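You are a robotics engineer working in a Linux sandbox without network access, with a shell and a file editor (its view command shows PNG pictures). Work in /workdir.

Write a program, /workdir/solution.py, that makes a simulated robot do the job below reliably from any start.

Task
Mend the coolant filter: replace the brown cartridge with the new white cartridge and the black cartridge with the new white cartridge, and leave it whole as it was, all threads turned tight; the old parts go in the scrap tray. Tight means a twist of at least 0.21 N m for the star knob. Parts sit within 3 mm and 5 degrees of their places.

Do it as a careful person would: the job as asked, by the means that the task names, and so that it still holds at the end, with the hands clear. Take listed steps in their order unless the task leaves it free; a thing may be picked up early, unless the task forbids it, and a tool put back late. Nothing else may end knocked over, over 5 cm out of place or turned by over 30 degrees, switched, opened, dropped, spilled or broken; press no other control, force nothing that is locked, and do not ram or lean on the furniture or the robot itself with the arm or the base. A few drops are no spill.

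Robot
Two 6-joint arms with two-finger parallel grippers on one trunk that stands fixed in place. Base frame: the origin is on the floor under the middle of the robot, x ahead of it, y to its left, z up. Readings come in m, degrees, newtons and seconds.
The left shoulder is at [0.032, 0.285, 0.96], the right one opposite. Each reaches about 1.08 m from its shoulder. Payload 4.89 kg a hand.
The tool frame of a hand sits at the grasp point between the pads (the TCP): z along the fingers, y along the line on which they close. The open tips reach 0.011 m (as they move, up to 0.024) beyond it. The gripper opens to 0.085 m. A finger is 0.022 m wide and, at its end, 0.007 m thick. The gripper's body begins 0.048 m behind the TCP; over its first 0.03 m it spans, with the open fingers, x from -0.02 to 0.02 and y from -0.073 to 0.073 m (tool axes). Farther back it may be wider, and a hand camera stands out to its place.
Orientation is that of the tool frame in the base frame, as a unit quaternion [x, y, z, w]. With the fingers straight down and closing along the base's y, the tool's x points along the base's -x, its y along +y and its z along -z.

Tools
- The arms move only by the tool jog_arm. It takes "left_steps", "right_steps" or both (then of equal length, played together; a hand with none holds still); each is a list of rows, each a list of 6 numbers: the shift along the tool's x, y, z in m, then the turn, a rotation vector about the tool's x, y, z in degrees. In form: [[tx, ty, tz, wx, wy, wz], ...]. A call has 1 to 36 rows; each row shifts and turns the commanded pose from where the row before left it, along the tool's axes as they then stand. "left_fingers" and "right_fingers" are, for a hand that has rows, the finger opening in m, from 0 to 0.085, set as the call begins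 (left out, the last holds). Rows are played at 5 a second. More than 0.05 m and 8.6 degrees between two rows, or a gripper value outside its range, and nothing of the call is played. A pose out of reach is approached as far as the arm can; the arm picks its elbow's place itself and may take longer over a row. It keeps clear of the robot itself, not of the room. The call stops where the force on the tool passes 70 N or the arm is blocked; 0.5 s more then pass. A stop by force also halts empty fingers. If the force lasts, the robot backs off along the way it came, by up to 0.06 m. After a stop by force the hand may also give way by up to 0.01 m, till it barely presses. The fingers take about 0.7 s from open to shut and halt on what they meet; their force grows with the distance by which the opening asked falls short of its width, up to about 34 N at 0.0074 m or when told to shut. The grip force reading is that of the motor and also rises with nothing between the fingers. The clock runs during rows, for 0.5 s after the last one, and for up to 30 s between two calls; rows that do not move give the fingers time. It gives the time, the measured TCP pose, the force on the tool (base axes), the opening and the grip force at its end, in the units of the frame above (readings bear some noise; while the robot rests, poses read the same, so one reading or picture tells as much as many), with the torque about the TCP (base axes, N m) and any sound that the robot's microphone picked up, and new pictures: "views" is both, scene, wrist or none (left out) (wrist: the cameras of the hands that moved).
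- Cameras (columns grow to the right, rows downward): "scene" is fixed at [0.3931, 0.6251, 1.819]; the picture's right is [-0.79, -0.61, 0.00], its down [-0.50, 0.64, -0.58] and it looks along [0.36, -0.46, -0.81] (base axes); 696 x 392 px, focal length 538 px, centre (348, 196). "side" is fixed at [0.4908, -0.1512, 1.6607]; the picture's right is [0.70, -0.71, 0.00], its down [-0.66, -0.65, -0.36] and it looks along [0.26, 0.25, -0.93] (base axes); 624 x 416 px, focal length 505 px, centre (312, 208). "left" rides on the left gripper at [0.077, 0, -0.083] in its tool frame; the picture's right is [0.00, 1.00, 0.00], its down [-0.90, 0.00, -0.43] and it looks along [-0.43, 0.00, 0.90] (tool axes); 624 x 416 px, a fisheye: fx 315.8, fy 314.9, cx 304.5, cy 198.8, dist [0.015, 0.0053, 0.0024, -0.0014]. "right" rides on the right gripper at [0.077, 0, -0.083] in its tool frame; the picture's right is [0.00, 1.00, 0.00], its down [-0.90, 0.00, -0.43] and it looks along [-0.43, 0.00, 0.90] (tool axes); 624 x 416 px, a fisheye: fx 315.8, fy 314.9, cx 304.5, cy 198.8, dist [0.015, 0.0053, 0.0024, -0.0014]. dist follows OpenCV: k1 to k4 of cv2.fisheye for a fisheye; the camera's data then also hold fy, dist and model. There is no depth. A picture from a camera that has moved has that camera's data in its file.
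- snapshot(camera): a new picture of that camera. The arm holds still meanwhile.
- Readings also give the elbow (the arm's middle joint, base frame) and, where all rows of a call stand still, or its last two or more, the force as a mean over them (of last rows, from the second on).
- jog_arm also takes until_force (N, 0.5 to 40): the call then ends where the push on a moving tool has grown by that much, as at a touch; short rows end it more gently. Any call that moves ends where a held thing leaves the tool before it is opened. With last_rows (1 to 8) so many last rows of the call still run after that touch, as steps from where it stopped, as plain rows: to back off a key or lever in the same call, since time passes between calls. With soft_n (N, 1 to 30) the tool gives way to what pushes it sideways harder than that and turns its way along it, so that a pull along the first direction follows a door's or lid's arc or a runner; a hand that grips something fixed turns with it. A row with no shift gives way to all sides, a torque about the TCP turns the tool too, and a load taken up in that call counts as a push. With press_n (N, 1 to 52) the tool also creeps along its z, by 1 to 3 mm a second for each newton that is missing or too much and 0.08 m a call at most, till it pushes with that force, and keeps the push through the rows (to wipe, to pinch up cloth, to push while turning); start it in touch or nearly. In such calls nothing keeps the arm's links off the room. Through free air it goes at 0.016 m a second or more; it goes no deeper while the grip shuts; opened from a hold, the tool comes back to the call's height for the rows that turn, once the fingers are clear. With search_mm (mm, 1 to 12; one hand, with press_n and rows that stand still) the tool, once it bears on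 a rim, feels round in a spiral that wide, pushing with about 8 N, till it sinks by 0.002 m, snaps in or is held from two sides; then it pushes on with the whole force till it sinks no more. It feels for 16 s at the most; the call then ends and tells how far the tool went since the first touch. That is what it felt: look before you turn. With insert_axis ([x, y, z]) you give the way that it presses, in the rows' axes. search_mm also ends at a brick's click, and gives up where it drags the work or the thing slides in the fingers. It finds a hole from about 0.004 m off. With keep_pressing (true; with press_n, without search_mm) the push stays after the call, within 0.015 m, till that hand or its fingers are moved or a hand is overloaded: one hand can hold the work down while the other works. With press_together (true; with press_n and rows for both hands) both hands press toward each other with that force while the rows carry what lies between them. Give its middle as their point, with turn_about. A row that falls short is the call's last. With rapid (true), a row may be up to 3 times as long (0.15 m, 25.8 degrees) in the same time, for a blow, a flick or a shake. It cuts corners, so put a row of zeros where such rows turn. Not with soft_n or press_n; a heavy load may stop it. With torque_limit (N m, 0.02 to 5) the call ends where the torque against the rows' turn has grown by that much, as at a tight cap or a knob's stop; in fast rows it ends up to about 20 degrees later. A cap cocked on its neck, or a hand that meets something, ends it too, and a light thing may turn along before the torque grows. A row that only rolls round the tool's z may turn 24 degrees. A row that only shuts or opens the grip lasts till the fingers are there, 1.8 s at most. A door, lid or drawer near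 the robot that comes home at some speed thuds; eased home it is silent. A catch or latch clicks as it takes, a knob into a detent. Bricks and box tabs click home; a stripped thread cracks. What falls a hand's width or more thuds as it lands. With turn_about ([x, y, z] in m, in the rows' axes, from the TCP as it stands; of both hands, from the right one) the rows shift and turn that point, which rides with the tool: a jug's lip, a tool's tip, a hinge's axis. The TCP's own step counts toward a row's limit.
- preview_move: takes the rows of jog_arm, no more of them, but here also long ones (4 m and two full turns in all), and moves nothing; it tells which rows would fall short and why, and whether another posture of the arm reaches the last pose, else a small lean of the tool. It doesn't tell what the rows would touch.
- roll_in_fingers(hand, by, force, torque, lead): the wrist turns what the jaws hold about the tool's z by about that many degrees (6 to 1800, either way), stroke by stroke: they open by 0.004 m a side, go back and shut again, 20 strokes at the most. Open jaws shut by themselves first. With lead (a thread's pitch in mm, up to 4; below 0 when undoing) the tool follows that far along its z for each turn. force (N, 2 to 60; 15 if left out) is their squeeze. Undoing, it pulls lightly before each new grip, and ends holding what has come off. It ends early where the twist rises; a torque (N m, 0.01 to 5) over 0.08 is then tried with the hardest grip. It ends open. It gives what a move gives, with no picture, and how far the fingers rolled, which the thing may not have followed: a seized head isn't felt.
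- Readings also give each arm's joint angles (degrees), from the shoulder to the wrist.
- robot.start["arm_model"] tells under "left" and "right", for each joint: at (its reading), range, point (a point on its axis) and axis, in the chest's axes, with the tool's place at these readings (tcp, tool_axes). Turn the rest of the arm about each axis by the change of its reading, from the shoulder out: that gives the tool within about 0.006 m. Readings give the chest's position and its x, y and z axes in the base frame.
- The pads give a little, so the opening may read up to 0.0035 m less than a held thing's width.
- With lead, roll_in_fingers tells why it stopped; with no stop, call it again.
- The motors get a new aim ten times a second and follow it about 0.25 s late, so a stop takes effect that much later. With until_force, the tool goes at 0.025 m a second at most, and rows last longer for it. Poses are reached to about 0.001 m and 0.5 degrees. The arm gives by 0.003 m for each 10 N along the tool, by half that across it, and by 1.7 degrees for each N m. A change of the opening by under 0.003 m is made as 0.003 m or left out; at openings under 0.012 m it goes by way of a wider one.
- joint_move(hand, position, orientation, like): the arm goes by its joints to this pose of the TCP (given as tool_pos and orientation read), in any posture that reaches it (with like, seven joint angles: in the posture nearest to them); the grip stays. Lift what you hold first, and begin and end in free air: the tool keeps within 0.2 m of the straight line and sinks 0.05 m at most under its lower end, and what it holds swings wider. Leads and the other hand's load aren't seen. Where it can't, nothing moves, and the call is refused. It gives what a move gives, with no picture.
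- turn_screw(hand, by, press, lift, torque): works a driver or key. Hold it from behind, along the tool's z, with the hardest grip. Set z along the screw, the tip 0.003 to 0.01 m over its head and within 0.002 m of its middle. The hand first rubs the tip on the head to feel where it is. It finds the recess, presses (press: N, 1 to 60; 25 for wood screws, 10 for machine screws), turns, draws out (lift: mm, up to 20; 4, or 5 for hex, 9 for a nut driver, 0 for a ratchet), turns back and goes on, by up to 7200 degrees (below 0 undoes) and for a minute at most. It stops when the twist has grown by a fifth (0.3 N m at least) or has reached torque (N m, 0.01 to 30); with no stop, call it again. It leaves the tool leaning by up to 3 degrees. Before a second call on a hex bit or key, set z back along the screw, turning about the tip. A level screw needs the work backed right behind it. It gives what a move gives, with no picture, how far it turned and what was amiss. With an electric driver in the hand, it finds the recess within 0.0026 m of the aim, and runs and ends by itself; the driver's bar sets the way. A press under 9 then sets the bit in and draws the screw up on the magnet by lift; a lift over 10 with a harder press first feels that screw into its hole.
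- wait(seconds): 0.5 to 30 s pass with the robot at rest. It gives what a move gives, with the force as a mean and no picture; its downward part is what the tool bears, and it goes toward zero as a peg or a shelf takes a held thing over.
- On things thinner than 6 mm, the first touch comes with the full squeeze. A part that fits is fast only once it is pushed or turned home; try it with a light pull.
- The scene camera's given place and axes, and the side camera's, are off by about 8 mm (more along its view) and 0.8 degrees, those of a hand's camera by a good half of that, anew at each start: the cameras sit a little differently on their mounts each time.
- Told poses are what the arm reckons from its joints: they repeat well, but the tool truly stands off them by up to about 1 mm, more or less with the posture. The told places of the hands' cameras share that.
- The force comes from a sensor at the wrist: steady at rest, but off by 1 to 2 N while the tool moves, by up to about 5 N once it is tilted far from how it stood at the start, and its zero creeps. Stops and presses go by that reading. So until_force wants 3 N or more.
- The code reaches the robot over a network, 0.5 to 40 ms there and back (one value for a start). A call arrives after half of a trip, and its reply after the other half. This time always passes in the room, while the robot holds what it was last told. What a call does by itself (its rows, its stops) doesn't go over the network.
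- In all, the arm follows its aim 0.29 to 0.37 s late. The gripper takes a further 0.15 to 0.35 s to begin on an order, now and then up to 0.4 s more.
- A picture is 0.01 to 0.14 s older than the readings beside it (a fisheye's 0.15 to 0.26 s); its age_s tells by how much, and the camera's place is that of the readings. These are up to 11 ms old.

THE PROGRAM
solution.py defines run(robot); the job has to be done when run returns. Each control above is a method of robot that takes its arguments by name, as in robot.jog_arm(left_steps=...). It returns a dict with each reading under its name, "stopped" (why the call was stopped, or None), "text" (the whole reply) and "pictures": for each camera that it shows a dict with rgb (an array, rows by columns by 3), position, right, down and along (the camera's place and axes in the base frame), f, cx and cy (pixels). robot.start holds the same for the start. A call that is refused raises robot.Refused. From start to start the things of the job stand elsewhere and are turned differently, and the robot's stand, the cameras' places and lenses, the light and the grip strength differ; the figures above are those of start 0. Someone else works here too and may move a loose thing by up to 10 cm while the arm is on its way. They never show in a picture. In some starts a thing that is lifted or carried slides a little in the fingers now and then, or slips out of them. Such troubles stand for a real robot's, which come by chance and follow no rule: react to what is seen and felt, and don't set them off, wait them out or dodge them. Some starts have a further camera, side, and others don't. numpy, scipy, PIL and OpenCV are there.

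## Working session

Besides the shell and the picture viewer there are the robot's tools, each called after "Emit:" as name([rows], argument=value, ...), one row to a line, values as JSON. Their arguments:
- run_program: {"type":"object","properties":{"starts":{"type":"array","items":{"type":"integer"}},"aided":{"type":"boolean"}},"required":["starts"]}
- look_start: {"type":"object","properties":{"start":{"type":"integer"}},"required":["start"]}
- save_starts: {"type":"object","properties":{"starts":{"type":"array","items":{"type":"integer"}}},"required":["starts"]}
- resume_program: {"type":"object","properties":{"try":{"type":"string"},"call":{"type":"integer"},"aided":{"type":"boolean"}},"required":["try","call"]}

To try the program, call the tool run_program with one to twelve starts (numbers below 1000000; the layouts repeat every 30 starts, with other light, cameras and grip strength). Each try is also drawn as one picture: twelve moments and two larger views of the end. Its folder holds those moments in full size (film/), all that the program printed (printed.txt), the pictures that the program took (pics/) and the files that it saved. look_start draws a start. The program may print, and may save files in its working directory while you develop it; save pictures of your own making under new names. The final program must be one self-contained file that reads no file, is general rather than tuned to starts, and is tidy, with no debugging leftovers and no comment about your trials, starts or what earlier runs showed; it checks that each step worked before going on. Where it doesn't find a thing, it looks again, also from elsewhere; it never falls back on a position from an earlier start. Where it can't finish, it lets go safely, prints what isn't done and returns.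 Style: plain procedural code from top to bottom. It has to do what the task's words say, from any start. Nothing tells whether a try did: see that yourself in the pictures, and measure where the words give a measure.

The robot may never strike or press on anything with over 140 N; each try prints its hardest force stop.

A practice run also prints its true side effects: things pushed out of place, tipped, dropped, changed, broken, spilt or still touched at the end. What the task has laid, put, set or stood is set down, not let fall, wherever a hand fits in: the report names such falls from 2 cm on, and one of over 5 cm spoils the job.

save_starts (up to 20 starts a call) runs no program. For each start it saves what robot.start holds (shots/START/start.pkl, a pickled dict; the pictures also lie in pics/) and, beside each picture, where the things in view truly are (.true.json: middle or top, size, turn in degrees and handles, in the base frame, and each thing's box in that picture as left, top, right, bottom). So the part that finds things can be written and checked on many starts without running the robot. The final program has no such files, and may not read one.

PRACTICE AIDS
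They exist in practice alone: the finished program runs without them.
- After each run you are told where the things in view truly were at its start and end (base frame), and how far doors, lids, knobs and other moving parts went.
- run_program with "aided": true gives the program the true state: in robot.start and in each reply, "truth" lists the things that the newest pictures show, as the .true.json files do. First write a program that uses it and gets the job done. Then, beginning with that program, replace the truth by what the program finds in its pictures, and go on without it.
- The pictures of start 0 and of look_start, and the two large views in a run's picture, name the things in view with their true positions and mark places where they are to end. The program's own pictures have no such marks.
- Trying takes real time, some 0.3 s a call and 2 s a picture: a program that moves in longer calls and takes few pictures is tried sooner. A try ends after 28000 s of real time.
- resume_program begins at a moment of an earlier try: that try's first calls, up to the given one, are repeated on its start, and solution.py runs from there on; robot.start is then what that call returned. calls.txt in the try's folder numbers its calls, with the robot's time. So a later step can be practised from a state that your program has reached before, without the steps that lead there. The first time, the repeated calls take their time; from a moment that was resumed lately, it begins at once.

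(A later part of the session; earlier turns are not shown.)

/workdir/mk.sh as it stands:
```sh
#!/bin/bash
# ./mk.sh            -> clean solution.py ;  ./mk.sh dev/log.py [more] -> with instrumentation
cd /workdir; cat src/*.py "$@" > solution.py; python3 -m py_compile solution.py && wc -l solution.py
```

Emit:
run_program(starts=[42,35,33,36], aided=true)

```text
start 42: the program ran to its end; ended at 542 s after 237 calls; force stops 0; side effects: none; picture: runs/025_start42/film.png
truly, at the start (base frame, m): filter housing middle [0.733, -0.035, 0.793], turned -53.0 degrees; white cartridge middle [0.74, 0.151, 0.788], turned -94.0 degrees; white cartridge middle [0.815, 0.146, 0.788], turned -94.0 degrees; filter lid middle [0.733, -0.035, 0.835], turned -53.0 degrees; star knob middle [0.69, 0.023, 0.848], turned -53.0 degrees; star knob middle [0.776, -0.093, 0.848], turned -53.0 degrees; scrap tray top [0.756, -0.251, 0.746], turned -77.0 degrees; scrap tray middle [0.756, -0.251, 0.759], turned -77.0 degrees; blue hose plug middle [0.628, 0.46, 0.747], turned 170.0 degrees; yellow hose plug middle [0.656, 0.46, 0.747], turned 170.0 degrees; blue hose plug middle [0.684, 0.46, 0.747], turned 170.0 degrees; yellow hose plug middle [0.712, 0.46, 0.747], turned 170.0 degrees; blue hose plug middle [0.74, 0.46, 0.747], turned 170.0 degrees; yellow hose plug middle [0.768, 0.46, 0.747], turned 170.0 degrees; cartridge stand middle [0.777, 0.148, 0.749], turned -94.0 degrees; blue hose plug middle [0.796, 0.46, 0.747], turned 170.0 degrees
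truly, at the end (base frame, m): filter housing middle [0.733, -0.035, 0.793], turned -53.0 degrees; white cartridge middle [0.74, 0.151, 0.788], turned -94.0 degrees; white cartridge middle [0.815, 0.146, 0.788], turned -94.0 degrees; filter lid middle [0.734, -0.035, 0.835], turned -53.0 degrees; star knob middle [0.651, 0.103, 0.755], turned -8.0 degrees; star knob middle [0.656, -0.133, 0.755], turned 67.0 degrees; scrap tray top [0.756, -0.251, 0.746], turned -77.0 degrees; blue hose plug middle [0.628, 0.46, 0.747], turned 170.0 degrees; yellow hose plug middle [0.656, 0.46, 0.747], turned 170.0 degrees; blue hose plug middle [0.684, 0.46, 0.747], turned 170.0 degrees; yellow hose plug middle [0.712, 0.46, 0.747], turned 170.0 degrees; yellow hose plug middle [0.768, 0.46, 0.747], turned 170.0 degrees
Stopped: test over. Not done: open the housing, replace the brown cartridge, replace the black cartridge, put

start 35: the program ran to its end; ended at 537 s after 230 calls; force stops 0; side effects: none; picture: runs/025_start35/film.png
truly, at the start (base frame, m): filter housing middle [0.891, 0.084, 0.793], turned -100.0 degrees; white cartridge middle [0.864, 0.333, 0.788], turned -117.0 degrees; white cartridge middle [0.932, 0.299, 0.788], turned -117.0 degrees; filter lid middle [0.891, 0.084, 0.835], turned -100.0 degrees; star knob middle [0.903, 0.155, 0.848], turned -100.0 degrees; star knob middle [0.878, 0.013, 0.848], turned -100.0 degrees; scrap tray top [0.909, -0.151, 0.746], turned -84.0 degrees; blue hose plug middle [0.728, 0.56, 0.747], turned 170.0 degrees; yellow hose plug middle [0.756, 0.56, 0.747], turned 170.0 degrees; blue hose plug middle [0.784, 0.56, 0.747], turned 170.0 degrees; yellow hose plug middle [0.812, 0.56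, 0.747], turned 170.0 degrees; blue hose plug middle [0.84, 0.56, 0.747], turned 170.0 degrees; cartridge stand middle [0.898, 0.316, 0.749], turned -117.0 degrees; yellow hose plug middle [0.868, 0.56, 0.747], turned 170.0 degrees
truly, at the end (base frame, m): filter housing middle [0.891, 0.083, 0.793], turned -100.0 degrees; white cartridge middle [0.864, 0.333, 0.788], turned -117.0 degrees; white cartridge middle [0.932, 0.299, 0.788], turned -117.0 degrees; filter lid middle [0.891, 0.083, 0.835], turned -100.0 degrees; star knob middle [0.823, 0.235, 0.755], turned -12.0 degrees; star knob middle [0.761, 0.012, 0.755], turned 27.0 degrees; scrap tray top [0.909, -0.151, 0.746], turned -84.0 degrees; blue hose plug middle [0.728, 0.56, 0.747], turned 170.0 degrees; yellow hose plug middle [0.756, 0.56, 0.747], turned 170.0 degrees
Stopped: test over. Not done: open the housing, replace the brown cartridge, replace the black cartridge, put

start 33: the program ran to its end; ended at 419 s after 187 calls; force stops 0; side effects: none; picture: runs/025_start33/film.png
truly, at the start (base frame, m): filter housing middle [0.712, 0.049, 0.793], turned -34.0 degrees; white cartridge middle [0.799, 0.256, 0.788], turned -81.0 degrees; white cartridge middle [0.874, 0.268, 0.788], turned -81.0 degrees; filter lid middle [0.712, 0.049, 0.835], turned -34.0 degrees; star knob middle [0.652, 0.09, 0.848], turned -34.0 degrees; star knob middle [0.772, 0.009, 0.848], turned -34.0 degrees; scrap tray top [0.715, -0.148, 0.746], turned -84.0 degrees; yellow hose plug middle [0.656, 0.51, 0.747], turned 170.0 degrees; blue hose plug middle [0.628, 0.51, 0.747], turned 170.0 degrees; blue hose plug middle [0.684, 0.51, 0.747], turned 170.0 degrees; yellow hose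 plug middle [0.712, 0.51, 0.747], turned 170.0 degrees; cartridge stand middle [0.836, 0.262, 0.749], turned -81.0 degrees; blue hose plug middle [0.74, 0.51, 0.747], turned 170.0 degrees; yellow hose plug middle [0.768, 0.51, 0.747], turned 170.0 degrees; blue hose plug middle [0.796, 0.51, 0.747], turned 170.0 degrees; yellow hose plug middle [0.824, 0.51, 0.747], turned 170.0 degrees
truly, at the end (base frame, m): filter housing middle [0.712, 0.049, 0.793], turned -34.0 degrees; white cartridge middle [0.799, 0.256, 0.788], turned -81.0 degrees; white cartridge middle [0.874, 0.268, 0.788], turned -81.0 degrees; filter lid middle [0.75, 0.368, 0.753], turned 15.0 degrees; star knob middle [0.651, 0.209, 0.755], turned 96.0 degrees; star knob middle [0.852, -0.032, 0.755], turned 80.0 degrees; brown cartridge middle [0.685, 0.066, 0.799], turned -34.0 degrees; black cartridge middle [0.739, 0.031, 0.799], turned -34.0 degrees; scrap tray top [0.715, -0.148, 0.746], turned -84.0 degrees; cartridge stand middle [0.836, 0.262, 0.749], turned -81.0 degrees; blue hose plug middle [0.74, 0.51, 0.747], turned 170.0 degrees; yellow hose plug middle [0.768, 0.51, 0.747], turned 170.0 degrees; yellow hose plug middle [0.712, 0.51, 0.747], turned 170.0 degrees; blue hose plug middle [0.796, 0.51, 0.747], turned 170.0 degrees; blue hose plug middle [0.684, 0.51, 0.747], turned 170.0 degrees; yellow hose plug middle [0.824, 0.51, 0.747], turned 170.0 degrees
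Traceback (most recent call last):
  File "solution.py", line 1612, in run
    try: _run(robot)
         ~~~~^^^^^^^
  File "solution.py", line 1538, in run
    open_housing()
    ~~~~~~~~~~~~^^
  File "solution.py", line 1633, in open_housing
    put_on_table('lid', hand_over('lid', aim[0], Hold(HANDS[aim[0].hand == 'left'], grip, grasps('lid', grip)[0])))
                                         ~~~^^^
TypeError: 'NoneType' object is not subscriptable
    open_housing() |     ~~~~~~~~~~~~^^ |   File "solution.py", line 1633, in open_housing |     put_on_table('lid', hand_over('lid', aim[0], Hold(HANDS[aim[0].hand == 'left'], grip, grasps('lid', grip)[ |                                          ~~~^^^ | TypeError: 'NoneType' object is not subscriptable

start 36: the program ran to its end; ended at 556 s after 240 calls; force stops 0; side effects: none; picture: runs/025_start36/film.png
truly, at the start (base frame, m): filter housing middle [0.7, 0.036, 0.793], turned -121.0 degrees; white cartridge middle [0.757, 0.277, 0.788], turned -99.0 degrees; white cartridge middle [0.832, 0.265, 0.788], turned -99.0 degrees; filter lid middle [0.7, 0.036, 0.835], turned -121.0 degrees; star knob middle [0.737, 0.097, 0.848], turned -121.0 degrees; star knob middle [0.662, -0.025, 0.848], turned -121.0 degrees; scrap tray top [0.737, -0.2, 0.746], turned -96.0 degrees; cartridge stand middle [0.795, 0.271, 0.749], turned -99.0 degrees; yellow hose plug middle [0.662, 0.51, 0.747], turned 170.0 degrees; blue hose plug middle [0.634, 0.51, 0.747], turned 170.0 degrees; blue hose plug middle [0.69, 0.51, 0.747], turned 170.0 degrees; yellow hose plug middle [0.606, 0.51, 0.747], turned 170.0 degrees; yellow hose plug middle [0.718, 0.51, 0.747], turned 170.0 degrees; blue hose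 plug middle [0.578, 0.51, 0.747], turned 170.0 degrees; blue hose plug middle [0.746, 0.51, 0.747], turned 170.0 degrees; yellow hose plug middle [0.774, 0.51, 0.747], turned 170.0 degrees
truly, at the end (base frame, m): filter housing middle [0.7, 0.036, 0.793], turned -121.0 degrees; white cartridge middle [0.757, 0.277, 0.788], turned -99.0 degrees; white cartridge middle [0.832, 0.265, 0.788], turned -99.0 degrees; filter lid middle [0.7, 0.036, 0.835], turned -121.0 degrees; star knob middle [0.777, 0.177, 0.755], turned -11.0 degrees; star knob middle [0.603, -0.085, 0.755], turned 0.0 degrees; scrap tray top [0.737, -0.2, 0.746], turned -96.0 degrees; blue hose plug middle [0.578, 0.51, 0.747], turned 170.0 degrees; yellow hose plug middle [0.606, 0.51, 0.747], turned 170.0 degrees; blue hose plug middle [0.634, 0.51, 0.747], turned 170.0 degrees; yellow hose plug middle [0.662, 0.51, 0.747], turned 170.0 degrees; blue hose plug middle [0.69, 0.51, 0.747], turned 170.0 degrees; yellow hose plug middle [0.718, 0.51, 0.747], turned 170.0 degrees; blue hose plug middle [0.746, 0.51, 0.747], turned 170.0 degrees; yellow hose plug middle [0.774, 0.51, 0.747], turned 170.0 degrees
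Stopped: test over. Not done: open the housing, replace the brown cartridge, replace the black cartridge, put
```

```bash
cd /workdir; grep -v "^ .*\] F \[" runs/025_start33/log.txt | tail -48 | head -38 | cut -c1-190
```

```text
 359.9 c147 .. > set_down second knob l:0.0277:[0.0012 0.0010 0.0445 y60.0 t179.6] [0.8526 -0.0321 0.7400 y139.5 t0.0]
 362.4 c149 ...  lower left 0.0260 = True  q cpu0.0
 365.5 c152 ...  confirm second knob (v13) = True [0.8524 -0.0326 0.7394 y139.8 t0.0] ERR [ 0.4 -0.6 -0.1] Ty80.0 Tt0 q 0.57 cpu0.1
 365.5 c152  > take_off lid
 365.5 c152 . > put_on_table lid
 365.5 c152 ..  plan lid T:None:405 = (l:0.058:[-0.0000 0.0000 0.0205 y180.0 t180.0],[0.7716 0.1476 0.7400 y-30.0 t0.0])  q cpu0.3
 365.5 c152 .. > take lid l:0.058:[-0.0000 0.0000 0.0205 y180.0 t180.0]
 371.3 c154 ...  confirm housing (v14) = True [0.7127 0.0477 0.7400 y-33.5 t0.0] ERR [ 0.7 -1.3  0. ] Ty-34.0 Tt0 q 0.66 cpu0.3
 371.3 c154 ...  confirm lid (v14) = True [0.7128 0.0476 0.8218 y-33.4 t0.0] ERR [ 0.8 -1.4 -0.2] Ty-34.0 Tt0 q 0.65 cpu0.1
 377.8 c158 .. < take = True [0.7128 0.0476 0.8218 y-33.4 t0.0] ERR [ 0.8 -1.4 -0.2] Ty-34.0 Tt0 q 0.65 cpu0.7
 379.6 c159 ..  lift_clear lid l:0.058:[-0.0000 0.0000 0.0205 y180.0 t180.0] = True [0.7123 0.0477 0.8470 y-33.4 t0.1] ERR [ 0.3 -1.3 25. ] Ty-34.0 Tt0 q cpu0.0
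 379.6 c159 .. > carry lid l:0.058:[-0.0000 0.0000 0.0205 y180.0 t180.0] T:None:405
 379.6 c159 ...  plan lid T:None:405 = (l:0.058:[-0.0000 0.0000 0.0205 y180.0 t180.0],[0.7716 0.1476 0.7400 y-30.0 t0.0])  q cpu0.1
 383.9 c161 ...  grip_as_seen lid l:0.058:[-0.0000 0.0000 0.0205 y180.0 t180.0] = l:0.058:[-0.0004 0.0002 0.0212 y-179.8 t179.6] [0.7725 0.1467 0.7589 y-30.3 t0.4] ERR [ 1.4 -1.3 -1.1] Ty-30
 383.9 c161 .. < carry = (l:0.058:[-0.0004 0.0002 0.0212 y-179.8 t179.6],[0.7716 0.1476 0.7400 y-30.0 t0.0]) [0.7725 0.1467 0.7589 y-30.3 t0.4] ERR [ 1.4 -1.3 -1.1] Ty-30.0 Tt0 q 0.56 0.55 0
 383.9 c161 .. > set_down lid l:0.058:[-0.0004 0.0002 0.0212 y-179.8 t179.6] [0.7716 0.1476 0.7400 y-30.0 t0.0]
 386.8 c163 ...  lower left 0.0260 = True  q cpu0.0
 389.8 c166 ...  confirm lid (v16) = True [0.7716 0.1477 0.7389 y-29.7 t0.0] ERR [ 1.6 -1.3 -1.1] Ty-30.0 Tt0 q 0.60 cpu0.2
 389.8 c166   plan lid T:None:2 = None  q cpu0.1
 389.8 c166   plan lid T:None:2 = None  q cpu0.1
 389.8 c166   plan lid T:None:2 = None  q cpu0.1
 389.8 c166  > put_on_table lid
 389.8 c166 .  plan lid T:None:315 = (l:0.058:[-0.0000 0.0000 0.0205 y180.0 t180.0],[0.7716 0.1477 0.7400 y-30.0 t0.0])  q cpu0.3
 389.8 c166 .  plan lid T:None:2 = None  q cpu0.1
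 389.8 c166 .  plan lid T:None:315 = (l:0.058:[-0.0000 0.0000 0.0205 y180.0 t180.0],[0.7516 0.3677 0.7400 y15.0 t0.0])  q cpu0.3
 389.8 c166 .  plan lid T:None:2 = (r:0.058:[-0.0400 0.0000 0.0200 y-0.0 t135.0],[0.6527 0.0000 0.9800 y-45.0 t90.0])  q cpu0.1
 389.8 c166 . > take lid l:0.058:[-0.0000 0.0000 0.0205 y180.0 t180.0]
 394.6 c168 ..  confirm lid (v17) = True [0.7716 0.1477 0.7382 y-29.7 t0.0] ERR [ 1.6 -1.3 -1.8] Ty-30.0 Tt0 q 0.63 cpu0.2
 402.9 c175 . < take = True [0.7716 0.1477 0.7382 y-29.7 t0.0] ERR [ 1.6 -1.3 -1.8] Ty-30.0 Tt0 q 0.63 cpu0.4
 404.1 c176 .  lift_clear lid l:0.058:[-0.0000 0.0000 0.0205 y180.0 t180.0] = True [0.7714 0.1489 0.7524 y-29.5 t0.2] ERR [ 1.4 -0.  12.4] Ty-30.0 Tt0 q cpu0.0
 404.1 c176 . > carry lid l:0.058:[-0.0000 0.0000 0.0205 y180.0 t180.0] T:None:315
 404.1 c176 ..  plan lid T:None:315 = (l:0.058:[-0.0000 0.0000 0.0205 y180.0 t180.0],[0.7516 0.3677 0.7400 y15.0 t0.0])  q cpu0.1
 409.6 c178 ..  grip_as_seen lid l:0.058:[-0.0000 0.0000 0.0205 y180.0 t180.0] = l:0.058:[0.0001 0.0002 0.0207 y-179.9 t179.7] [0.7532 0.3669 0.7604 y14.5 t0.2] ERR [ 1.2 -0.1 -1.6] Ty14.0 T
 409.6 c178 . < carry = (l:0.058:[0.0001 0.0002 0.0207 y-179.9 t179.7],[0.7516 0.3677 0.7400 y15.0 t0.0]) [0.7532 0.3669 0.7604 y14.5 t0.2] ERR [ 1.2 -0.1 -1.6] Ty14.0 Tt0 q 0.55 0.56 0.21 0
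 409.6 c178 . > set_down lid l:0.058:[0.0001 0.0002 0.0207 y-179.9 t179.7] [0.7516 0.3677 0.7400 y15.0 t0.0]
 415.5 c184 ..  lower left 0.0260 = True  q cpu0.0
 418.6 c187 ..  confirm lid (v19) = True [0.7513 0.3675 0.7392 y15.1 t0.0] ERR [ 1.3 -0.5 -0.8] Ty15.0 Tt0 q 0.62 cpu0.2
Traceback (most recent call last):
```

```bash
cd /workdir; sed -i "s/return f\"v{a.get('id')}\"/return f\"v{a.get('id')}\"/" dev/log.py; ./mk.sh dev/log.py
```

```text
1616 solution.py
```

Emit:
run_program(starts=[60,61,62,63,64,65,66,67,68,69,70,71], aided=true)

```text
start 60: the program ran to its end; ended at 787 s after 328 calls; force stops 0; side effects: none; picture: runs/026_start60/film.png
truly, at the start (base frame, m): filter housing middle [0.799, 0.016, 0.793], turned -64.0 degrees; white cartridge middle [0.743, 0.261, 0.788], turned -122.0 degrees; white cartridge middle [0.808, 0.221, 0.788], turned -122.0 degrees; filter lid middle [0.799, 0.016, 0.835], turned -64.0 degrees; star knob middle [0.767, 0.081, 0.848], turned -64.0 degrees; star knob middle [0.831, -0.049, 0.848], turned -64.0 degrees; scrap tray top [0.758, -0.207, 0.746], turned -89.0 degrees; cartridge stand middle [0.776, 0.241, 0.749], turned -122.0 degrees; yellow hose plug middle [0.656, 0.51, 0.747], turned 170.0 degrees; blue hose plug middle [0.684, 0.51, 0.747], turned 170.0 degrees; blue hose plug middle [0.628, 0.51, 0.747], turned 170.0 degrees; yellow hose plug middle [0.712, 0.51, 0.747], turned 170.0 degrees; blue hose plug middle [0.74, 0.51, 0.747], turned 170.0 degrees; yellow hose plug middle [0.768, 0.51, 0.747], turned 170.0 degrees; blue hose plug middle [0.796, 0.51, 0.747], turned 170.0 degrees; yellow hose plug middle [0.824, 0.51, 0.747], turned 170.0 degrees
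truly, at the end (base frame, m): filter housing middle [0.798, 0.017, 0.793], turned -64.0 degrees; white cartridge middle [0.785, 0.045, 0.799], turned -139.0 degrees; white cartridge middle [0.812, -0.012, 0.799], turned -139.0 degrees; filter lid middle [0.799, 0.017, 0.835], turned -63.0 degrees; star knob middle [0.766, 0.081, 0.848], turned 22.0 degrees; star knob middle [0.83, -0.048, 0.848], turned 83.0 degrees; brown cartridge middle [0.706, -0.187, 0.787], turned -68.0 degrees; black cartridge middle [0.803, -0.187, 0.787], turned -75.0 degrees; scrap tray top [0.758, -0.207, 0.746], turned -89.0 degrees; blue hose plug middle [0.628, 0.51, 0.747], turned 170.0 degrees; yellow hose plug middle [0.656, 0.51, 0.747], turned 170.0 degrees; blue hose plug middle [0.684, 0.51, 0.747], turned 170.0 degrees; yellow hose plug middle [0.712, 0.51, 0.747], turned 170.0 degrees; blue hose plug middle [0.74, 0.51, 0.747], turned 170.0 degrees; yellow hose plug middle [0.768, 0.51, 0.747], turned 170.0 degrees
The filter is mended.

start 61: the program ran to its end; ended at 807 s after 328 calls; force stops 0; side effects: none; picture: runs/026_start61/film.png
truly, at the start (base frame, m): filter housing middle [0.868, 0.011, 0.793], turned -65.0 degrees; white cartridge middle [0.763, 0.295, 0.788], turned -121.0 degrees; white cartridge middle [0.828, 0.256, 0.788], turned -121.0 degrees; filter lid middle [0.868, 0.011, 0.835], turned -65.0 degrees; star knob middle [0.838, 0.076, 0.848], turned -65.0 degrees; star knob middle [0.898, -0.054, 0.848], turned -65.0 degrees; scrap tray top [0.855, -0.209, 0.746], turned -84.0 degrees
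truly, at the end (base frame, m): filter housing middle [0.867, 0.011, 0.793], turned -66.0 degrees; white cartridge middle [0.853, 0.04, 0.799], turned -144.0 degrees; white cartridge middle [0.88, -0.018, 0.799], turned -141.0 degrees; filter lid middle [0.867, 0.011, 0.835], turned -66.0 degrees; star knob middle [0.837, 0.076, 0.848], turned 49.0 degrees; star knob middle [0.897, -0.055, 0.848], turned 47.0 degrees; brown cartridge middle [0.804, -0.193, 0.787], turned -90.0 degrees; black cartridge middle [0.9, -0.184, 0.787], turned -75.0 degrees; scrap tray top [0.855, -0.209, 0.746], turned -84.0 degrees; blue hose plug middle [0.678, 0.51, 0.747], turned 170.0 degrees; yellow hose plug middle [0.706, 0.51, 0.747], turned 170.0 degrees; blue hose plug middle [0.734, 0.51, 0.747], turned 170.0 degrees; yellow hose plug middle [0.762, 0.51, 0.747], turned 170.0 degrees; blue hose plug middle [0.79, 0.51, 0.747], turned 170.0 degrees
The filter is mended.

start 62: the program ran to its end; ended at 766 s after 325 calls; force stops 0; side effects: none; picture: runs/026_start62/film.png
truly, at the start (base frame, m): filter housing middle [0.855, 0.031, 0.793], turned -70.0 degrees; white cartridge middle [0.792, 0.25, 0.788], turned -103.0 degrees; white cartridge middle [0.866, 0.232, 0.788], turned -103.0 degrees; filter lid middle [0.855, 0.031, 0.835], turned -70.0 degrees; star knob middle [0.83, 0.099, 0.848], turned -70.0 degrees; star knob middle [0.879, -0.036, 0.848], turned -70.0 degrees; scrap tray top [0.796, -0.208, 0.746], turned -99.0 degrees; blue hose plug middle [0.678, 0.51, 0.747], turned 170.0 degrees; yellow hose plug middle [0.706, 0.51, 0.747], turned 170.0 degrees; blue hose plug middle [0.734, 0.51, 0.747], turned 170.0 degrees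; yellow hose plug middle [0.762, 0.51, 0.747], turned 170.0 degrees; blue hose plug middle [0.79, 0.51, 0.747], turned 170.0 degrees; yellow hose plug middle [0.818, 0.51, 0.747], turned 170.0 degrees; cartridge stand middle [0.829, 0.241, 0.749], turned -103.0 degrees; blue hose plug middle [0.846, 0.51, 0.747], turned 170.0 degrees; scrap tray middle [0.796, -0.208, 0.759], turned -99.0 degrees
truly, at the end (base frame, m): filter housing middle [0.854, 0.031, 0.793], turned -70.0 degrees; white cartridge middle [0.844, 0.061, 0.799], turned -115.0 degrees; white cartridge middle [0.865, 0.002, 0.799], turned -115.0 degrees; filter lid middle [0.855, 0.031, 0.835], turned -70.0 degrees; star knob middle [0.83, 0.099, 0.848], turned 57.0 degrees; star knob middle [0.879, -0.037, 0.848], turned 68.0 degrees; brown cartridge middle [0.756, -0.179, 0.787], turned -90.0 degrees; black cartridge middle [0.846, -0.193, 0.787], turned -78.0 degrees; scrap tray top [0.796, -0.208, 0.746], turned -99.0 degrees; blue hose plug middle [0.678, 0.51, 0.747], turned 170.0 degrees; yellow hose plug middle [0.706, 0.51, 0.747], turned 170.0 degrees; blue hose plug middle [0.734, 0.51, 0.747], turned 170.0 degrees; yellow hose plug middle [0.762, 0.51, 0.747], turned 170.0 degrees; blue hose plug middle [0.79, 0.51, 0.747], turned 170.0 degrees
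The filter is mended.

start 63: the program ran to its end; ended at 895 s after 368 calls; force stops 0; side effects: none; picture: runs/026_start63/film.png
truly, at the start (base frame, m): filter housing middle [0.712, 0.049, 0.793], turned -34.0 degrees; white cartridge middle [0.799, 0.256, 0.788], turned -81.0 degrees; white cartridge middle [0.874, 0.268, 0.788], turned -81.0 degrees; filter lid middle [0.712, 0.049, 0.835], turned -34.0 degrees; star knob middle [0.652, 0.09, 0.848], turned -34.0 degrees; star knob middle [0.772, 0.009, 0.848], turned -34.0 degrees; scrap tray top [0.715, -0.148, 0.746], turned -84.0 degrees; cartridge stand middle [0.836, 0.262, 0.749], turned -81.0 degrees; scrap tray middle [0.715, -0.148, 0.759], turned -84.0 degrees; yellow hose plug middle [0.712, 0.51, 0.747], turned 170.0 degrees; blue hose plug middle [0.684, 0.51, 0.747], turned 170.0 degrees; blue hose plug middle [0.74, 0.51, 0.747], turned 170.0 degrees; yellow hose plug middle [0.656, 0.51, 0.747], turned 170.0 degrees; yellow hose plug middle [0.768, 0.51, 0.747], turned 170.0 degrees; blue hose plug middle [0.628, 0.51, 0.747], turned 170.0 degrees; blue hose plug middle [0.796, 0.51, 0.747], turned 170.0 degrees
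truly, at the end (base frame, m): filter housing middle [0.712, 0.05, 0.793], turned -34.0 degrees; white cartridge middle [0.686, 0.069, 0.799], turned -94.0 degrees; white cartridge middle [0.738, 0.032, 0.799], turned -94.0 degrees; filter lid middle [0.712, 0.05, 0.835], turned -34.0 degrees; star knob middle [0.652, 0.091, 0.848], turned 81.0 degrees; star knob middle [0.771, 0.01, 0.848], turned 65.0 degrees; brown cartridge middle [0.664, -0.128, 0.787], turned -38.0 degrees; black cartridge middle [0.76, -0.124, 0.787], turned -45.0 degrees; scrap tray top [0.715, -0.148, 0.746], turned -84.0 degrees; blue hose plug middle [0.628, 0.51, 0.747], turned 170.0 degrees; yellow hose plug middle [0.656, 0.51, 0.747], turned 170.0 degrees
The filter is mended.

start 64: the program ran to its end; ended at 759 s after 325 calls; force stops 0; side effects: none; picture: runs/026_start64/film.png
truly, at the start (base frame, m): filter housing middle [0.823, 0.066, 0.793], turned -89.0 degrees; white cartridge middle [0.773, 0.31, 0.788], turned -107.0 degrees; white cartridge middle [0.846, 0.288, 0.788], turned -107.0 degrees; filter lid middle [0.823, 0.066, 0.835], turned -89.0 degrees; star knob middle [0.822, 0.138, 0.848], turned -89.0 degrees; star knob middle [0.825, -0.006, 0.848], turned -89.0 degrees; scrap tray top [0.847, -0.13, 0.746], turned -87.0 degrees; scrap tray middle [0.847, -0.13, 0.759], turned -87.0 degrees
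truly, at the end (base frame, m): filter housing middle [0.823, 0.066, 0.793], turned -89.0 degrees; white cartridge middle [0.822, 0.098, 0.799], turned -120.0 degrees; white cartridge middle [0.824, 0.034, 0.799], turned -134.0 degrees; filter lid middle [0.824, 0.066, 0.835], turned -89.0 degrees; star knob middle [0.822, 0.138, 0.848], turned 5.0 degrees; star knob middle [0.824, -0.006, 0.848], turned -8.0 degrees; brown cartridge middle [0.797, -0.109, 0.787], turned -105.0 degrees; black cartridge middle [0.898, -0.149, 0.787], turned -104.0 degrees; scrap tray top [0.847, -0.13, 0.746], turned -87.0 degrees; blue hose plug middle [0.678, 0.56, 0.747], turned 170.0 degrees; yellow hose plug middle [0.706, 0.56, 0.747], turned 170.0 degrees; blue hose plug middle [0.734, 0.56, 0.747], turned 170.0 degrees; yellow hose plug middle [0.762, 0.56, 0.747], turned 170.0 degrees
The filter is mended.

start 65: the program ran to its end; ended at 763 s after 327 calls; force stops 0; side effects: none; picture: runs/026_start65/film.png
truly, at the start (base frame, m): filter housing middle [0.891, 0.084, 0.793], turned -100.0 degrees; white cartridge middle [0.864, 0.333, 0.788], turned -117.0 degrees; white cartridge middle [0.932, 0.299, 0.788], turned -117.0 degrees; filter lid middle [0.891, 0.084, 0.835], turned -100.0 degrees; star knob middle [0.903, 0.155, 0.848], turned -100.0 degrees; star knob middle [0.878, 0.013, 0.848], turned -100.0 degrees; scrap tray top [0.909, -0.151, 0.746], turned -84.0 degrees; blue hose plug middle [0.728, 0.56, 0.747], turned 170.0 degrees; yellow hose plug middle [0.756, 0.56, 0.747], turned 170.0 degrees; scrap tray middle [0.909, -0.151, 0.759], turned -84.0 degrees; blue hose plug middle [0.784, 0.56, 0.747], turned 170.0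 degrees
truly, at the end (base frame, m): filter housing middle [0.889, 0.083, 0.793], turned -100.0 degrees; white cartridge middle [0.894, 0.114, 0.799], turned -131.0 degrees; white cartridge middle [0.883, 0.051, 0.799], turned -145.0 degrees; filter lid middle [0.889, 0.082, 0.835], turned -101.0 degrees; star knob middle [0.901, 0.154, 0.848], turned -37.0 degrees; star knob middle [0.876, 0.012, 0.848], turned 15.0 degrees; brown cartridge middle [0.858, -0.13, 0.787], turned -121.0 degrees; black cartridge middle [0.955, -0.126, 0.787], turned -121.0 degrees; scrap tray top [0.909, -0.151, 0.746], turned -84.0 degrees; blue hose plug middle [0.728, 0.56, 0.747], turned 170.0 degrees; yellow hose plug middle [0.756, 0.56, 0.747], turned 170.0 degrees; blue hose plug middle [0.784, 0.56, 0.747], turned 170.0 degrees
The filter is mended.

start 66: the program ran to its end; ended at 796 s after 327 calls; force stops 0; side effects: none; picture: runs/026_start66/film.png
truly, at the start (base frame, m): filter housing middle [0.7, 0.036, 0.793], turned -121.0 degrees; white cartridge middle [0.757, 0.277, 0.788], turned -99.0 degrees; white cartridge middle [0.832, 0.265, 0.788], turned -99.0 degrees; filter lid middle [0.7, 0.036, 0.835], turned -121.0 degrees; star knob middle [0.737, 0.097, 0.848], turned -121.0 degrees; star knob middle [0.662, -0.025, 0.848], turned -121.0 degrees; scrap tray top [0.737, -0.2, 0.746], turned -96.0 degrees; cartridge stand middle [0.795, 0.271, 0.749], turned -99.0 degrees; scrap tray middle [0.737, -0.2, 0.759], turned -96.0 degrees; blue hose plug middle [0.578, 0.51, 0.747], turned 170.0 degrees; yellow hose plug middle [0.606, 0.51, 0.747], turned 170.0 degrees; blue hose plug middle [0.634, 0.51, 0.747], turned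 170.0 degrees; yellow hose plug middle [0.662, 0.51, 0.747], turned 170.0 degrees; blue hose plug middle [0.69, 0.51, 0.747], turned 170.0 degrees; yellow hose plug middle [0.718, 0.51, 0.747], turned 170.0 degrees; blue hose plug middle [0.746, 0.51, 0.747], turned 170.0 degrees
truly, at the end (base frame, m): filter housing middle [0.699, 0.036, 0.793], turned -121.0 degrees; white cartridge middle [0.716, 0.063, 0.799], turned -107.0 degrees; white cartridge middle [0.683, 0.009, 0.799], turned -121.0 degrees; filter lid middle [0.699, 0.035, 0.835], turned -122.0 degrees; star knob middle [0.737, 0.097, 0.848], turned -21.0 degrees; star knob middle [0.662, -0.026, 0.848], turned -24.0 degrees; brown cartridge middle [0.691, -0.176, 0.787], turned -135.0 degrees; black cartridge middle [0.786, -0.185, 0.787], turned -134.0 degrees; scrap tray top [0.737, -0.2, 0.746], turned -96.0 degrees; blue hose plug middle [0.578, 0.51, 0.747], turned 170.0 degrees; yellow hose plug middle [0.606, 0.51, 0.747], turned 170.0 degrees; blue hose plug middle [0.634, 0.51, 0.747], turned 170.0 degrees; yellow hose plug middle [0.662, 0.51, 0.747], turned 170.0 degrees; blue hose plug middle [0.69, 0.51, 0.747], turned 170.0 degrees; yellow hose plug middle [0.718, 0.51, 0.747], turned 170.0 degrees; blue hose plug middle [0.746, 0.51, 0.747], turned 170.0 degrees
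The filter is mended.

start 67: the program ran to its end; ended at 790 s after 343 calls; force stops 0; side effects: none; picture: runs/026_start67/film.png
truly, at the start (base frame, m): filter housing middle [0.865, 0.005, 0.793], turned -69.0 degrees; white cartridge middle [0.811, 0.225, 0.788], turned -111.0 degrees; white cartridge middle [0.882, 0.198, 0.788], turned -111.0 degrees; filter lid middle [0.865, 0.005, 0.835], turned -69.0 degrees; star knob middle [0.84, 0.072, 0.848], turned -69.0 degrees; star knob middle [0.891, -0.063, 0.848], turned -69.0 degrees; scrap tray top [0.812, -0.196, 0.746], turned -89.0 degrees; blue hose plug middle [0.728, 0.46, 0.747], turned 170.0 degrees; scrap tray middle [0.812, -0.196, 0.759], turned -89.0 degrees; yellow hose plug middle [0.756, 0.46, 0.747], turned 170.0 degrees; blue hose plug middle [0.784, 0.46, 0.747], turned 170.0 degrees; cartridge stand middle [0.847, 0.211, 0.749], turned -111.0 degrees; yellow hose plug middle [0.812, 0.46, 0.747], turned 170.0 degrees; blue hose plug middle [0.84, 0.46, 0.747], turned 170.0 degrees
truly, at the end (base frame, m): filter housing middle [0.866, 0.005, 0.793], turned -69.0 degrees; white cartridge middle [0.854, 0.035, 0.799], turned -128.0 degrees; white cartridge middle [0.877, -0.024, 0.799], turned -129.0 degrees; filter lid middle [0.866, 0.006, 0.835], turned -69.0 degrees; star knob middle [0.84, 0.072, 0.848], turned 12.0 degrees; star knob middle [0.891, -0.062, 0.848], turned 15.0 degrees; brown cartridge middle [0.76, -0.177, 0.787], turned -90.0 degrees; black cartridge middle [0.856, -0.176, 0.787], turned -75.0 degrees; scrap tray top [0.812, -0.196, 0.746], turned -89.0 degrees; blue hose plug middle [0.728, 0.46, 0.747], turned 170.0 degrees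; yellow hose plug middle [0.756, 0.46, 0.747], turned 170.0 degrees; blue hose plug middle [0.784, 0.46, 0.747], turned 170.0 degrees
The filter is mended.

start 68: the program ran to its end; ended at 768 s after 321 calls; force stops 0; side effects: none; picture: runs/026_start68/film.png
truly, at the start (base frame, m): filter housing middle [0.853, 0.062, 0.793], turned -106.0 degrees; white cartridge middle [0.743, 0.28, 0.788], turned -102.0 degrees; white cartridge middle [0.817, 0.264, 0.788], turned -102.0 degrees; filter lid middle [0.853, 0.062, 0.835], turned -106.0 degrees; star knob middle [0.874, 0.131, 0.848], turned -106.0 degrees; star knob middle [0.833, -0.007, 0.848], turned -106.0 degrees; scrap tray top [0.817, -0.17, 0.746], turned -96.0 degrees; scrap tray middle [0.817, -0.17, 0.759], turned -96.0 degrees; blue hose plug middle [0.628, 0.51, 0.747], turned 170.0 degrees; cartridge stand middle [0.78, 0.272, 0.749], turned -102.0 degrees; yellow hose plug middle [0.656, 0.51, 0.747], turned 170.0 degrees; blue hose plug middle [0.684, 0.51, 0.747], turned 170.0 degrees; yellow hose plug middle [0.712, 0.51, 0.747], turned 170.0 degrees; blue hose plug middle [0.74, 0.51, 0.747], turned 170.0 degrees
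truly, at the end (base frame, m): filter housing middle [0.853, 0.062, 0.793], turned -106.0 degrees; white cartridge middle [0.862, 0.092, 0.799], turned -106.0 degrees; white cartridge middle [0.844, 0.032, 0.799], turned -107.0 degrees; filter lid middle [0.853, 0.061, 0.835], turned -107.0 degrees; star knob middle [0.873, 0.131, 0.848], turned -55.0 degrees; star knob middle [0.833, -0.007, 0.848], turned -12.0 degrees; brown cartridge middle [0.77, -0.145, 0.787], turned -135.0 degrees; black cartridge middle [0.868, -0.149, 0.787], turned -121.0 degrees; scrap tray top [0.817, -0.17, 0.746], turned -96.0 degrees; blue hose plug middle [0.628, 0.51, 0.747], turned 170.0 degrees; yellow hose plug middle [0.656, 0.51, 0.747], turned 170.0 degrees; blue hose plug middle [0.684, 0.51, 0.747], turned 170.0 degrees; yellow hose plug middle [0.712, 0.51, 0.747], turned 170.0 degrees; blue hose plug middle [0.74, 0.51, 0.747], turned 170.0 degrees; yellow hose plug middle [0.768, 0.51, 0.747], turned 170.0 degrees
The filter is mended.

start 69: the program ran to its end; ended at 795 s after 333 calls; force stops 0; side effects: none; picture: runs/026_start69/film.png
truly, at the start (base frame, m): filter housing middle [0.784, 0.005, 0.793], turned -77.0 degrees; white cartridge middle [0.715, 0.228, 0.788], turned -116.0 degrees; white cartridge middle [0.783, 0.194, 0.788], turned -116.0 degrees; filter lid middle [0.784, 0.005, 0.835], turned -77.0 degrees; star knob middle [0.768, 0.076, 0.848], turned -77.0 degrees; star knob middle [0.8, -0.065, 0.848], turned -77.0 degrees; scrap tray top [0.654, -0.213, 0.746], turned -84.0 degrees; cartridge stand middle [0.749, 0.211, 0.749], turned -116.0 degrees; scrap tray middle [0.654, -0.213, 0.759], turned -84.0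 degrees; yellow hose plug middle [0.662, 0.46, 0.747], turned 170.0 degrees; blue hose plug middle [0.634, 0.46, 0.747], turned 170.0 degrees; blue hose plug middle [0.69, 0.46, 0.747], turned 170.0 degrees; yellow hose plug middle [0.606, 0.46, 0.747], turned 170.0 degrees; yellow hose plug middle [0.718, 0.46, 0.747], turned 170.0 degrees; blue hose plug middle [0.578, 0.46, 0.747], turned 170.0 degrees; blue hose plug middle [0.746, 0.46, 0.747], turned 170.0 degrees
truly, at the end (base frame, m): filter housing middle [0.784, 0.005, 0.793], turned -77.0 degrees; white cartridge middle [0.777, 0.036, 0.799], turned -138.0 degrees; white cartridge middle [0.791, -0.027, 0.799], turned -137.0 degrees; filter lid middle [0.783, 0.005, 0.835], turned -77.0 degrees; star knob middle [0.768, 0.075, 0.848], turned -24.0 degrees; star knob middle [0.8, -0.065, 0.848], turned -22.0 degrees; brown cartridge middle [0.698, -0.187, 0.787], turned -90.0 degrees; black cartridge middle [0.603, -0.197, 0.787], turned -90.0 degrees; scrap tray top [0.654, -0.213, 0.746], turned -84.0 degrees; blue hose plug middle [0.578, 0.46, 0.747], turned 170.0 degrees; yellow hose plug middle [0.606, 0.46, 0.747], turned 170.0 degrees; blue hose plug middle [0.634, 0.46, 0.747], turned 170.0 degrees; yellow hose plug middle [0.662, 0.46, 0.747], turned 170.0 degrees; blue hose plug middle [0.69, 0.46, 0.747], turned 170.0 degrees; yellow hose plug middle [0.718, 0.46, 0.747], turned 170.0 degrees; blue hose plug middle [0.746, 0.46, 0.747], turned 170.0 degrees
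The filter is mended.

start 70: the program ran to its end; ended at 742 s after 329 calls; force stops 0; side effects: none; picture: runs/026_start70/film.png
truly, at the start (base frame, m): filter housing middle [0.692, 0.096, 0.793], turned -33.0 degrees; white cartridge middle [0.695, 0.297, 0.788], turned -64.0 degrees; white cartridge middle [0.763, 0.33, 0.788], turned -64.0 degrees; filter lid middle [0.692, 0.096, 0.835], turned -33.0 degrees; star knob middle [0.631, 0.135, 0.848], turned -33.0 degrees; star knob middle [0.753, 0.057, 0.848], turned -33.0 degrees; scrap tray top [0.664, -0.148, 0.746], turned -104.0 degrees; scrap tray middle [0.664, -0.148, 0.759], turned -104.0 degrees; cartridge stand middle [0.729, 0.313, 0.749], turned -64.0 degrees; blue hose plug middle [0.578, 0.56, 0.747], turned 170.0 degrees; yellow hose plug middle [0.606, 0.56, 0.747], turned 170.0 degrees; blue hose plug middle [0.634, 0.56, 0.747], turned 170.0 degrees; yellow hose plug middle [0.662, 0.56, 0.747], turned 170.0 degrees; blue hose plug middle [0.69, 0.56, 0.747], turned 170.0 degrees; yellow hose plug middle [0.718, 0.56, 0.747], turned 170.0 degrees; blue hose plug middle [0.746, 0.56, 0.747], turned 170.0 degrees
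truly, at the end (base frame, m): filter housing middle [0.69, 0.097, 0.793], turned -33.0 degrees; white cartridge middle [0.664, 0.114, 0.799], turned -77.0 degrees; white cartridge middle [0.717, 0.08, 0.799], turned -77.0 degrees; filter lid middle [0.69, 0.097, 0.835], turned -33.0 degrees; star knob middle [0.63, 0.135, 0.848], turned 80.0 degrees; star knob middle [0.751, 0.058, 0.848], turned 66.0 degrees; brown cartridge middle [0.623, -0.113, 0.787], turned -46.0 degrees; black cartridge middle [0.715, -0.137, 0.787], turned -45.0 degrees; scrap tray top [0.665, -0.148, 0.746], turned -104.0 degrees; blue hose plug middle [0.578, 0.56, 0.747], turned 170.0 degrees; yellow hose plug middle [0.606, 0.56, 0.747], turned 170.0 degrees; blue hose plug middle [0.634, 0.56, 0.747], turned 170.0 degrees; yellow hose plug middle [0.662, 0.56, 0.747], turned 170.0 degrees; blue hose plug middle [0.69, 0.56, 0.747], turned 170.0 degrees; yellow hose plug middle [0.718, 0.56, 0.747], turned 170.0 degrees; blue hose plug middle [0.746, 0.56, 0.747], turned 170.0 degrees
The filter is mended.

start 71: the program ran to its end; ended at 844 s after 345 calls; force stops 0; side effects: none; picture: runs/026_start71/film.png
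truly, at the start (base frame, m): filter housing middle [0.83, 0.078, 0.793], turned -117.0 degrees; white cartridge middle [0.805, 0.332, 0.788], turned -80.0 degrees; white cartridge middle [0.88, 0.346, 0.788], turned -80.0 degrees; filter lid middle [0.83, 0.078, 0.835], turned -117.0 degrees; star knob middle [0.863, 0.142, 0.848], turned -117.0 degrees; star knob middle [0.798, 0.013, 0.848], turned -117.0 degrees; scrap tray top [0.703, -0.143, 0.746], turned -97.0 degrees; scrap tray middle [0.703, -0.143, 0.759], turned -97.0 degrees
truly, at the end (base frame, m): filter housing middle [0.829, 0.077, 0.793], turned -117.0 degrees; white cartridge middle [0.844, 0.106, 0.799], turned -84.0 degrees; white cartridge middle [0.815, 0.049, 0.799], turned -102.0 degrees; filter lid middle [0.829, 0.077, 0.835], turned -117.0 degrees; star knob middle [0.861, 0.142, 0.848], turned -34.0 degrees; star knob middle [0.796, 0.013, 0.848], turned -62.0 degrees; brown cartridge middle [0.656, -0.113, 0.787], turned -135.0 degrees; black cartridge middle [0.754, -0.129, 0.787], turned -120.0 degrees; scrap tray top [0.703, -0.143, 0.746], turned -97.0 degrees; blue hose plug middle [0.628, 0.56, 0.747], turned 170.0 degrees; yellow hose plug middle [0.656, 0.56, 0.747], turned 170.0 degrees; blue hose plug middle [0.684, 0.56, 0.747], turned 170.0 degrees; yellow hose plug middle [0.712, 0.56, 0.747], turned 170.0 degrees; blue hose plug middle [0.74, 0.56, 0.747], turned 170.0 degrees; yellow hose plug middle [0.768, 0.56, 0.747], turned 170.0 degrees
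The filter is mended.
```

```bash
cd /workdir; ls runs/026_start63 | grep -v "^v[0-9]"; for d in runs/026_*; do echo "$d finds=$(grep -c '> find' $d/log.txt) slip=$(grep -c 'slipped' $d/log.txt) search=$(grep -c search_mm $d/log.txt) Tz: $(grep -B1 '< tighten = True' $d/log.txt | grep -o 'Tz [-0-9.]*' | tr '\n' ' ') moved=$(grep -c '< take = False' $d/log.txt)"; done; grep -h -B2 -A3 "slipped" runs/026_*/log.txt | cut -c1-200; head -3 runs/026_start63/calls.txt
```

```text
calls.txt
film
film.png
log.txt
pics
printed.txt
solution.py
runs/026_start60 finds=0 slip=0 search=0 Tz:  moved=0
runs/026_start61 finds=0 slip=0 search=0 Tz:  moved=0
runs/026_start62 finds=0 slip=0 search=0 Tz:  moved=0
runs/026_start63 finds=2 slip=0 search=0 Tz:  moved=3
runs/026_start64 finds=0 slip=0 search=0 Tz:  moved=0
runs/026_start65 finds=0 slip=0 search=0 Tz:  moved=0
runs/026_start66 finds=0 slip=0 search=0 Tz:  moved=0
runs/026_start67 finds=0 slip=0 search=0 Tz:  moved=0
runs/026_start68 finds=0 slip=0 search=0 Tz:  moved=0
runs/026_start69 finds=0 slip=0 search=0 Tz:  moved=0
runs/026_start70 finds=0 slip=0 search=0 Tz:  moved=0
runs/026_start71 finds=1 slip=0 search=0 Tz:  moved=0
1 1.6 s jog_arm
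2 2.5 s jog_arm
3 20.8 s jog_arm
```

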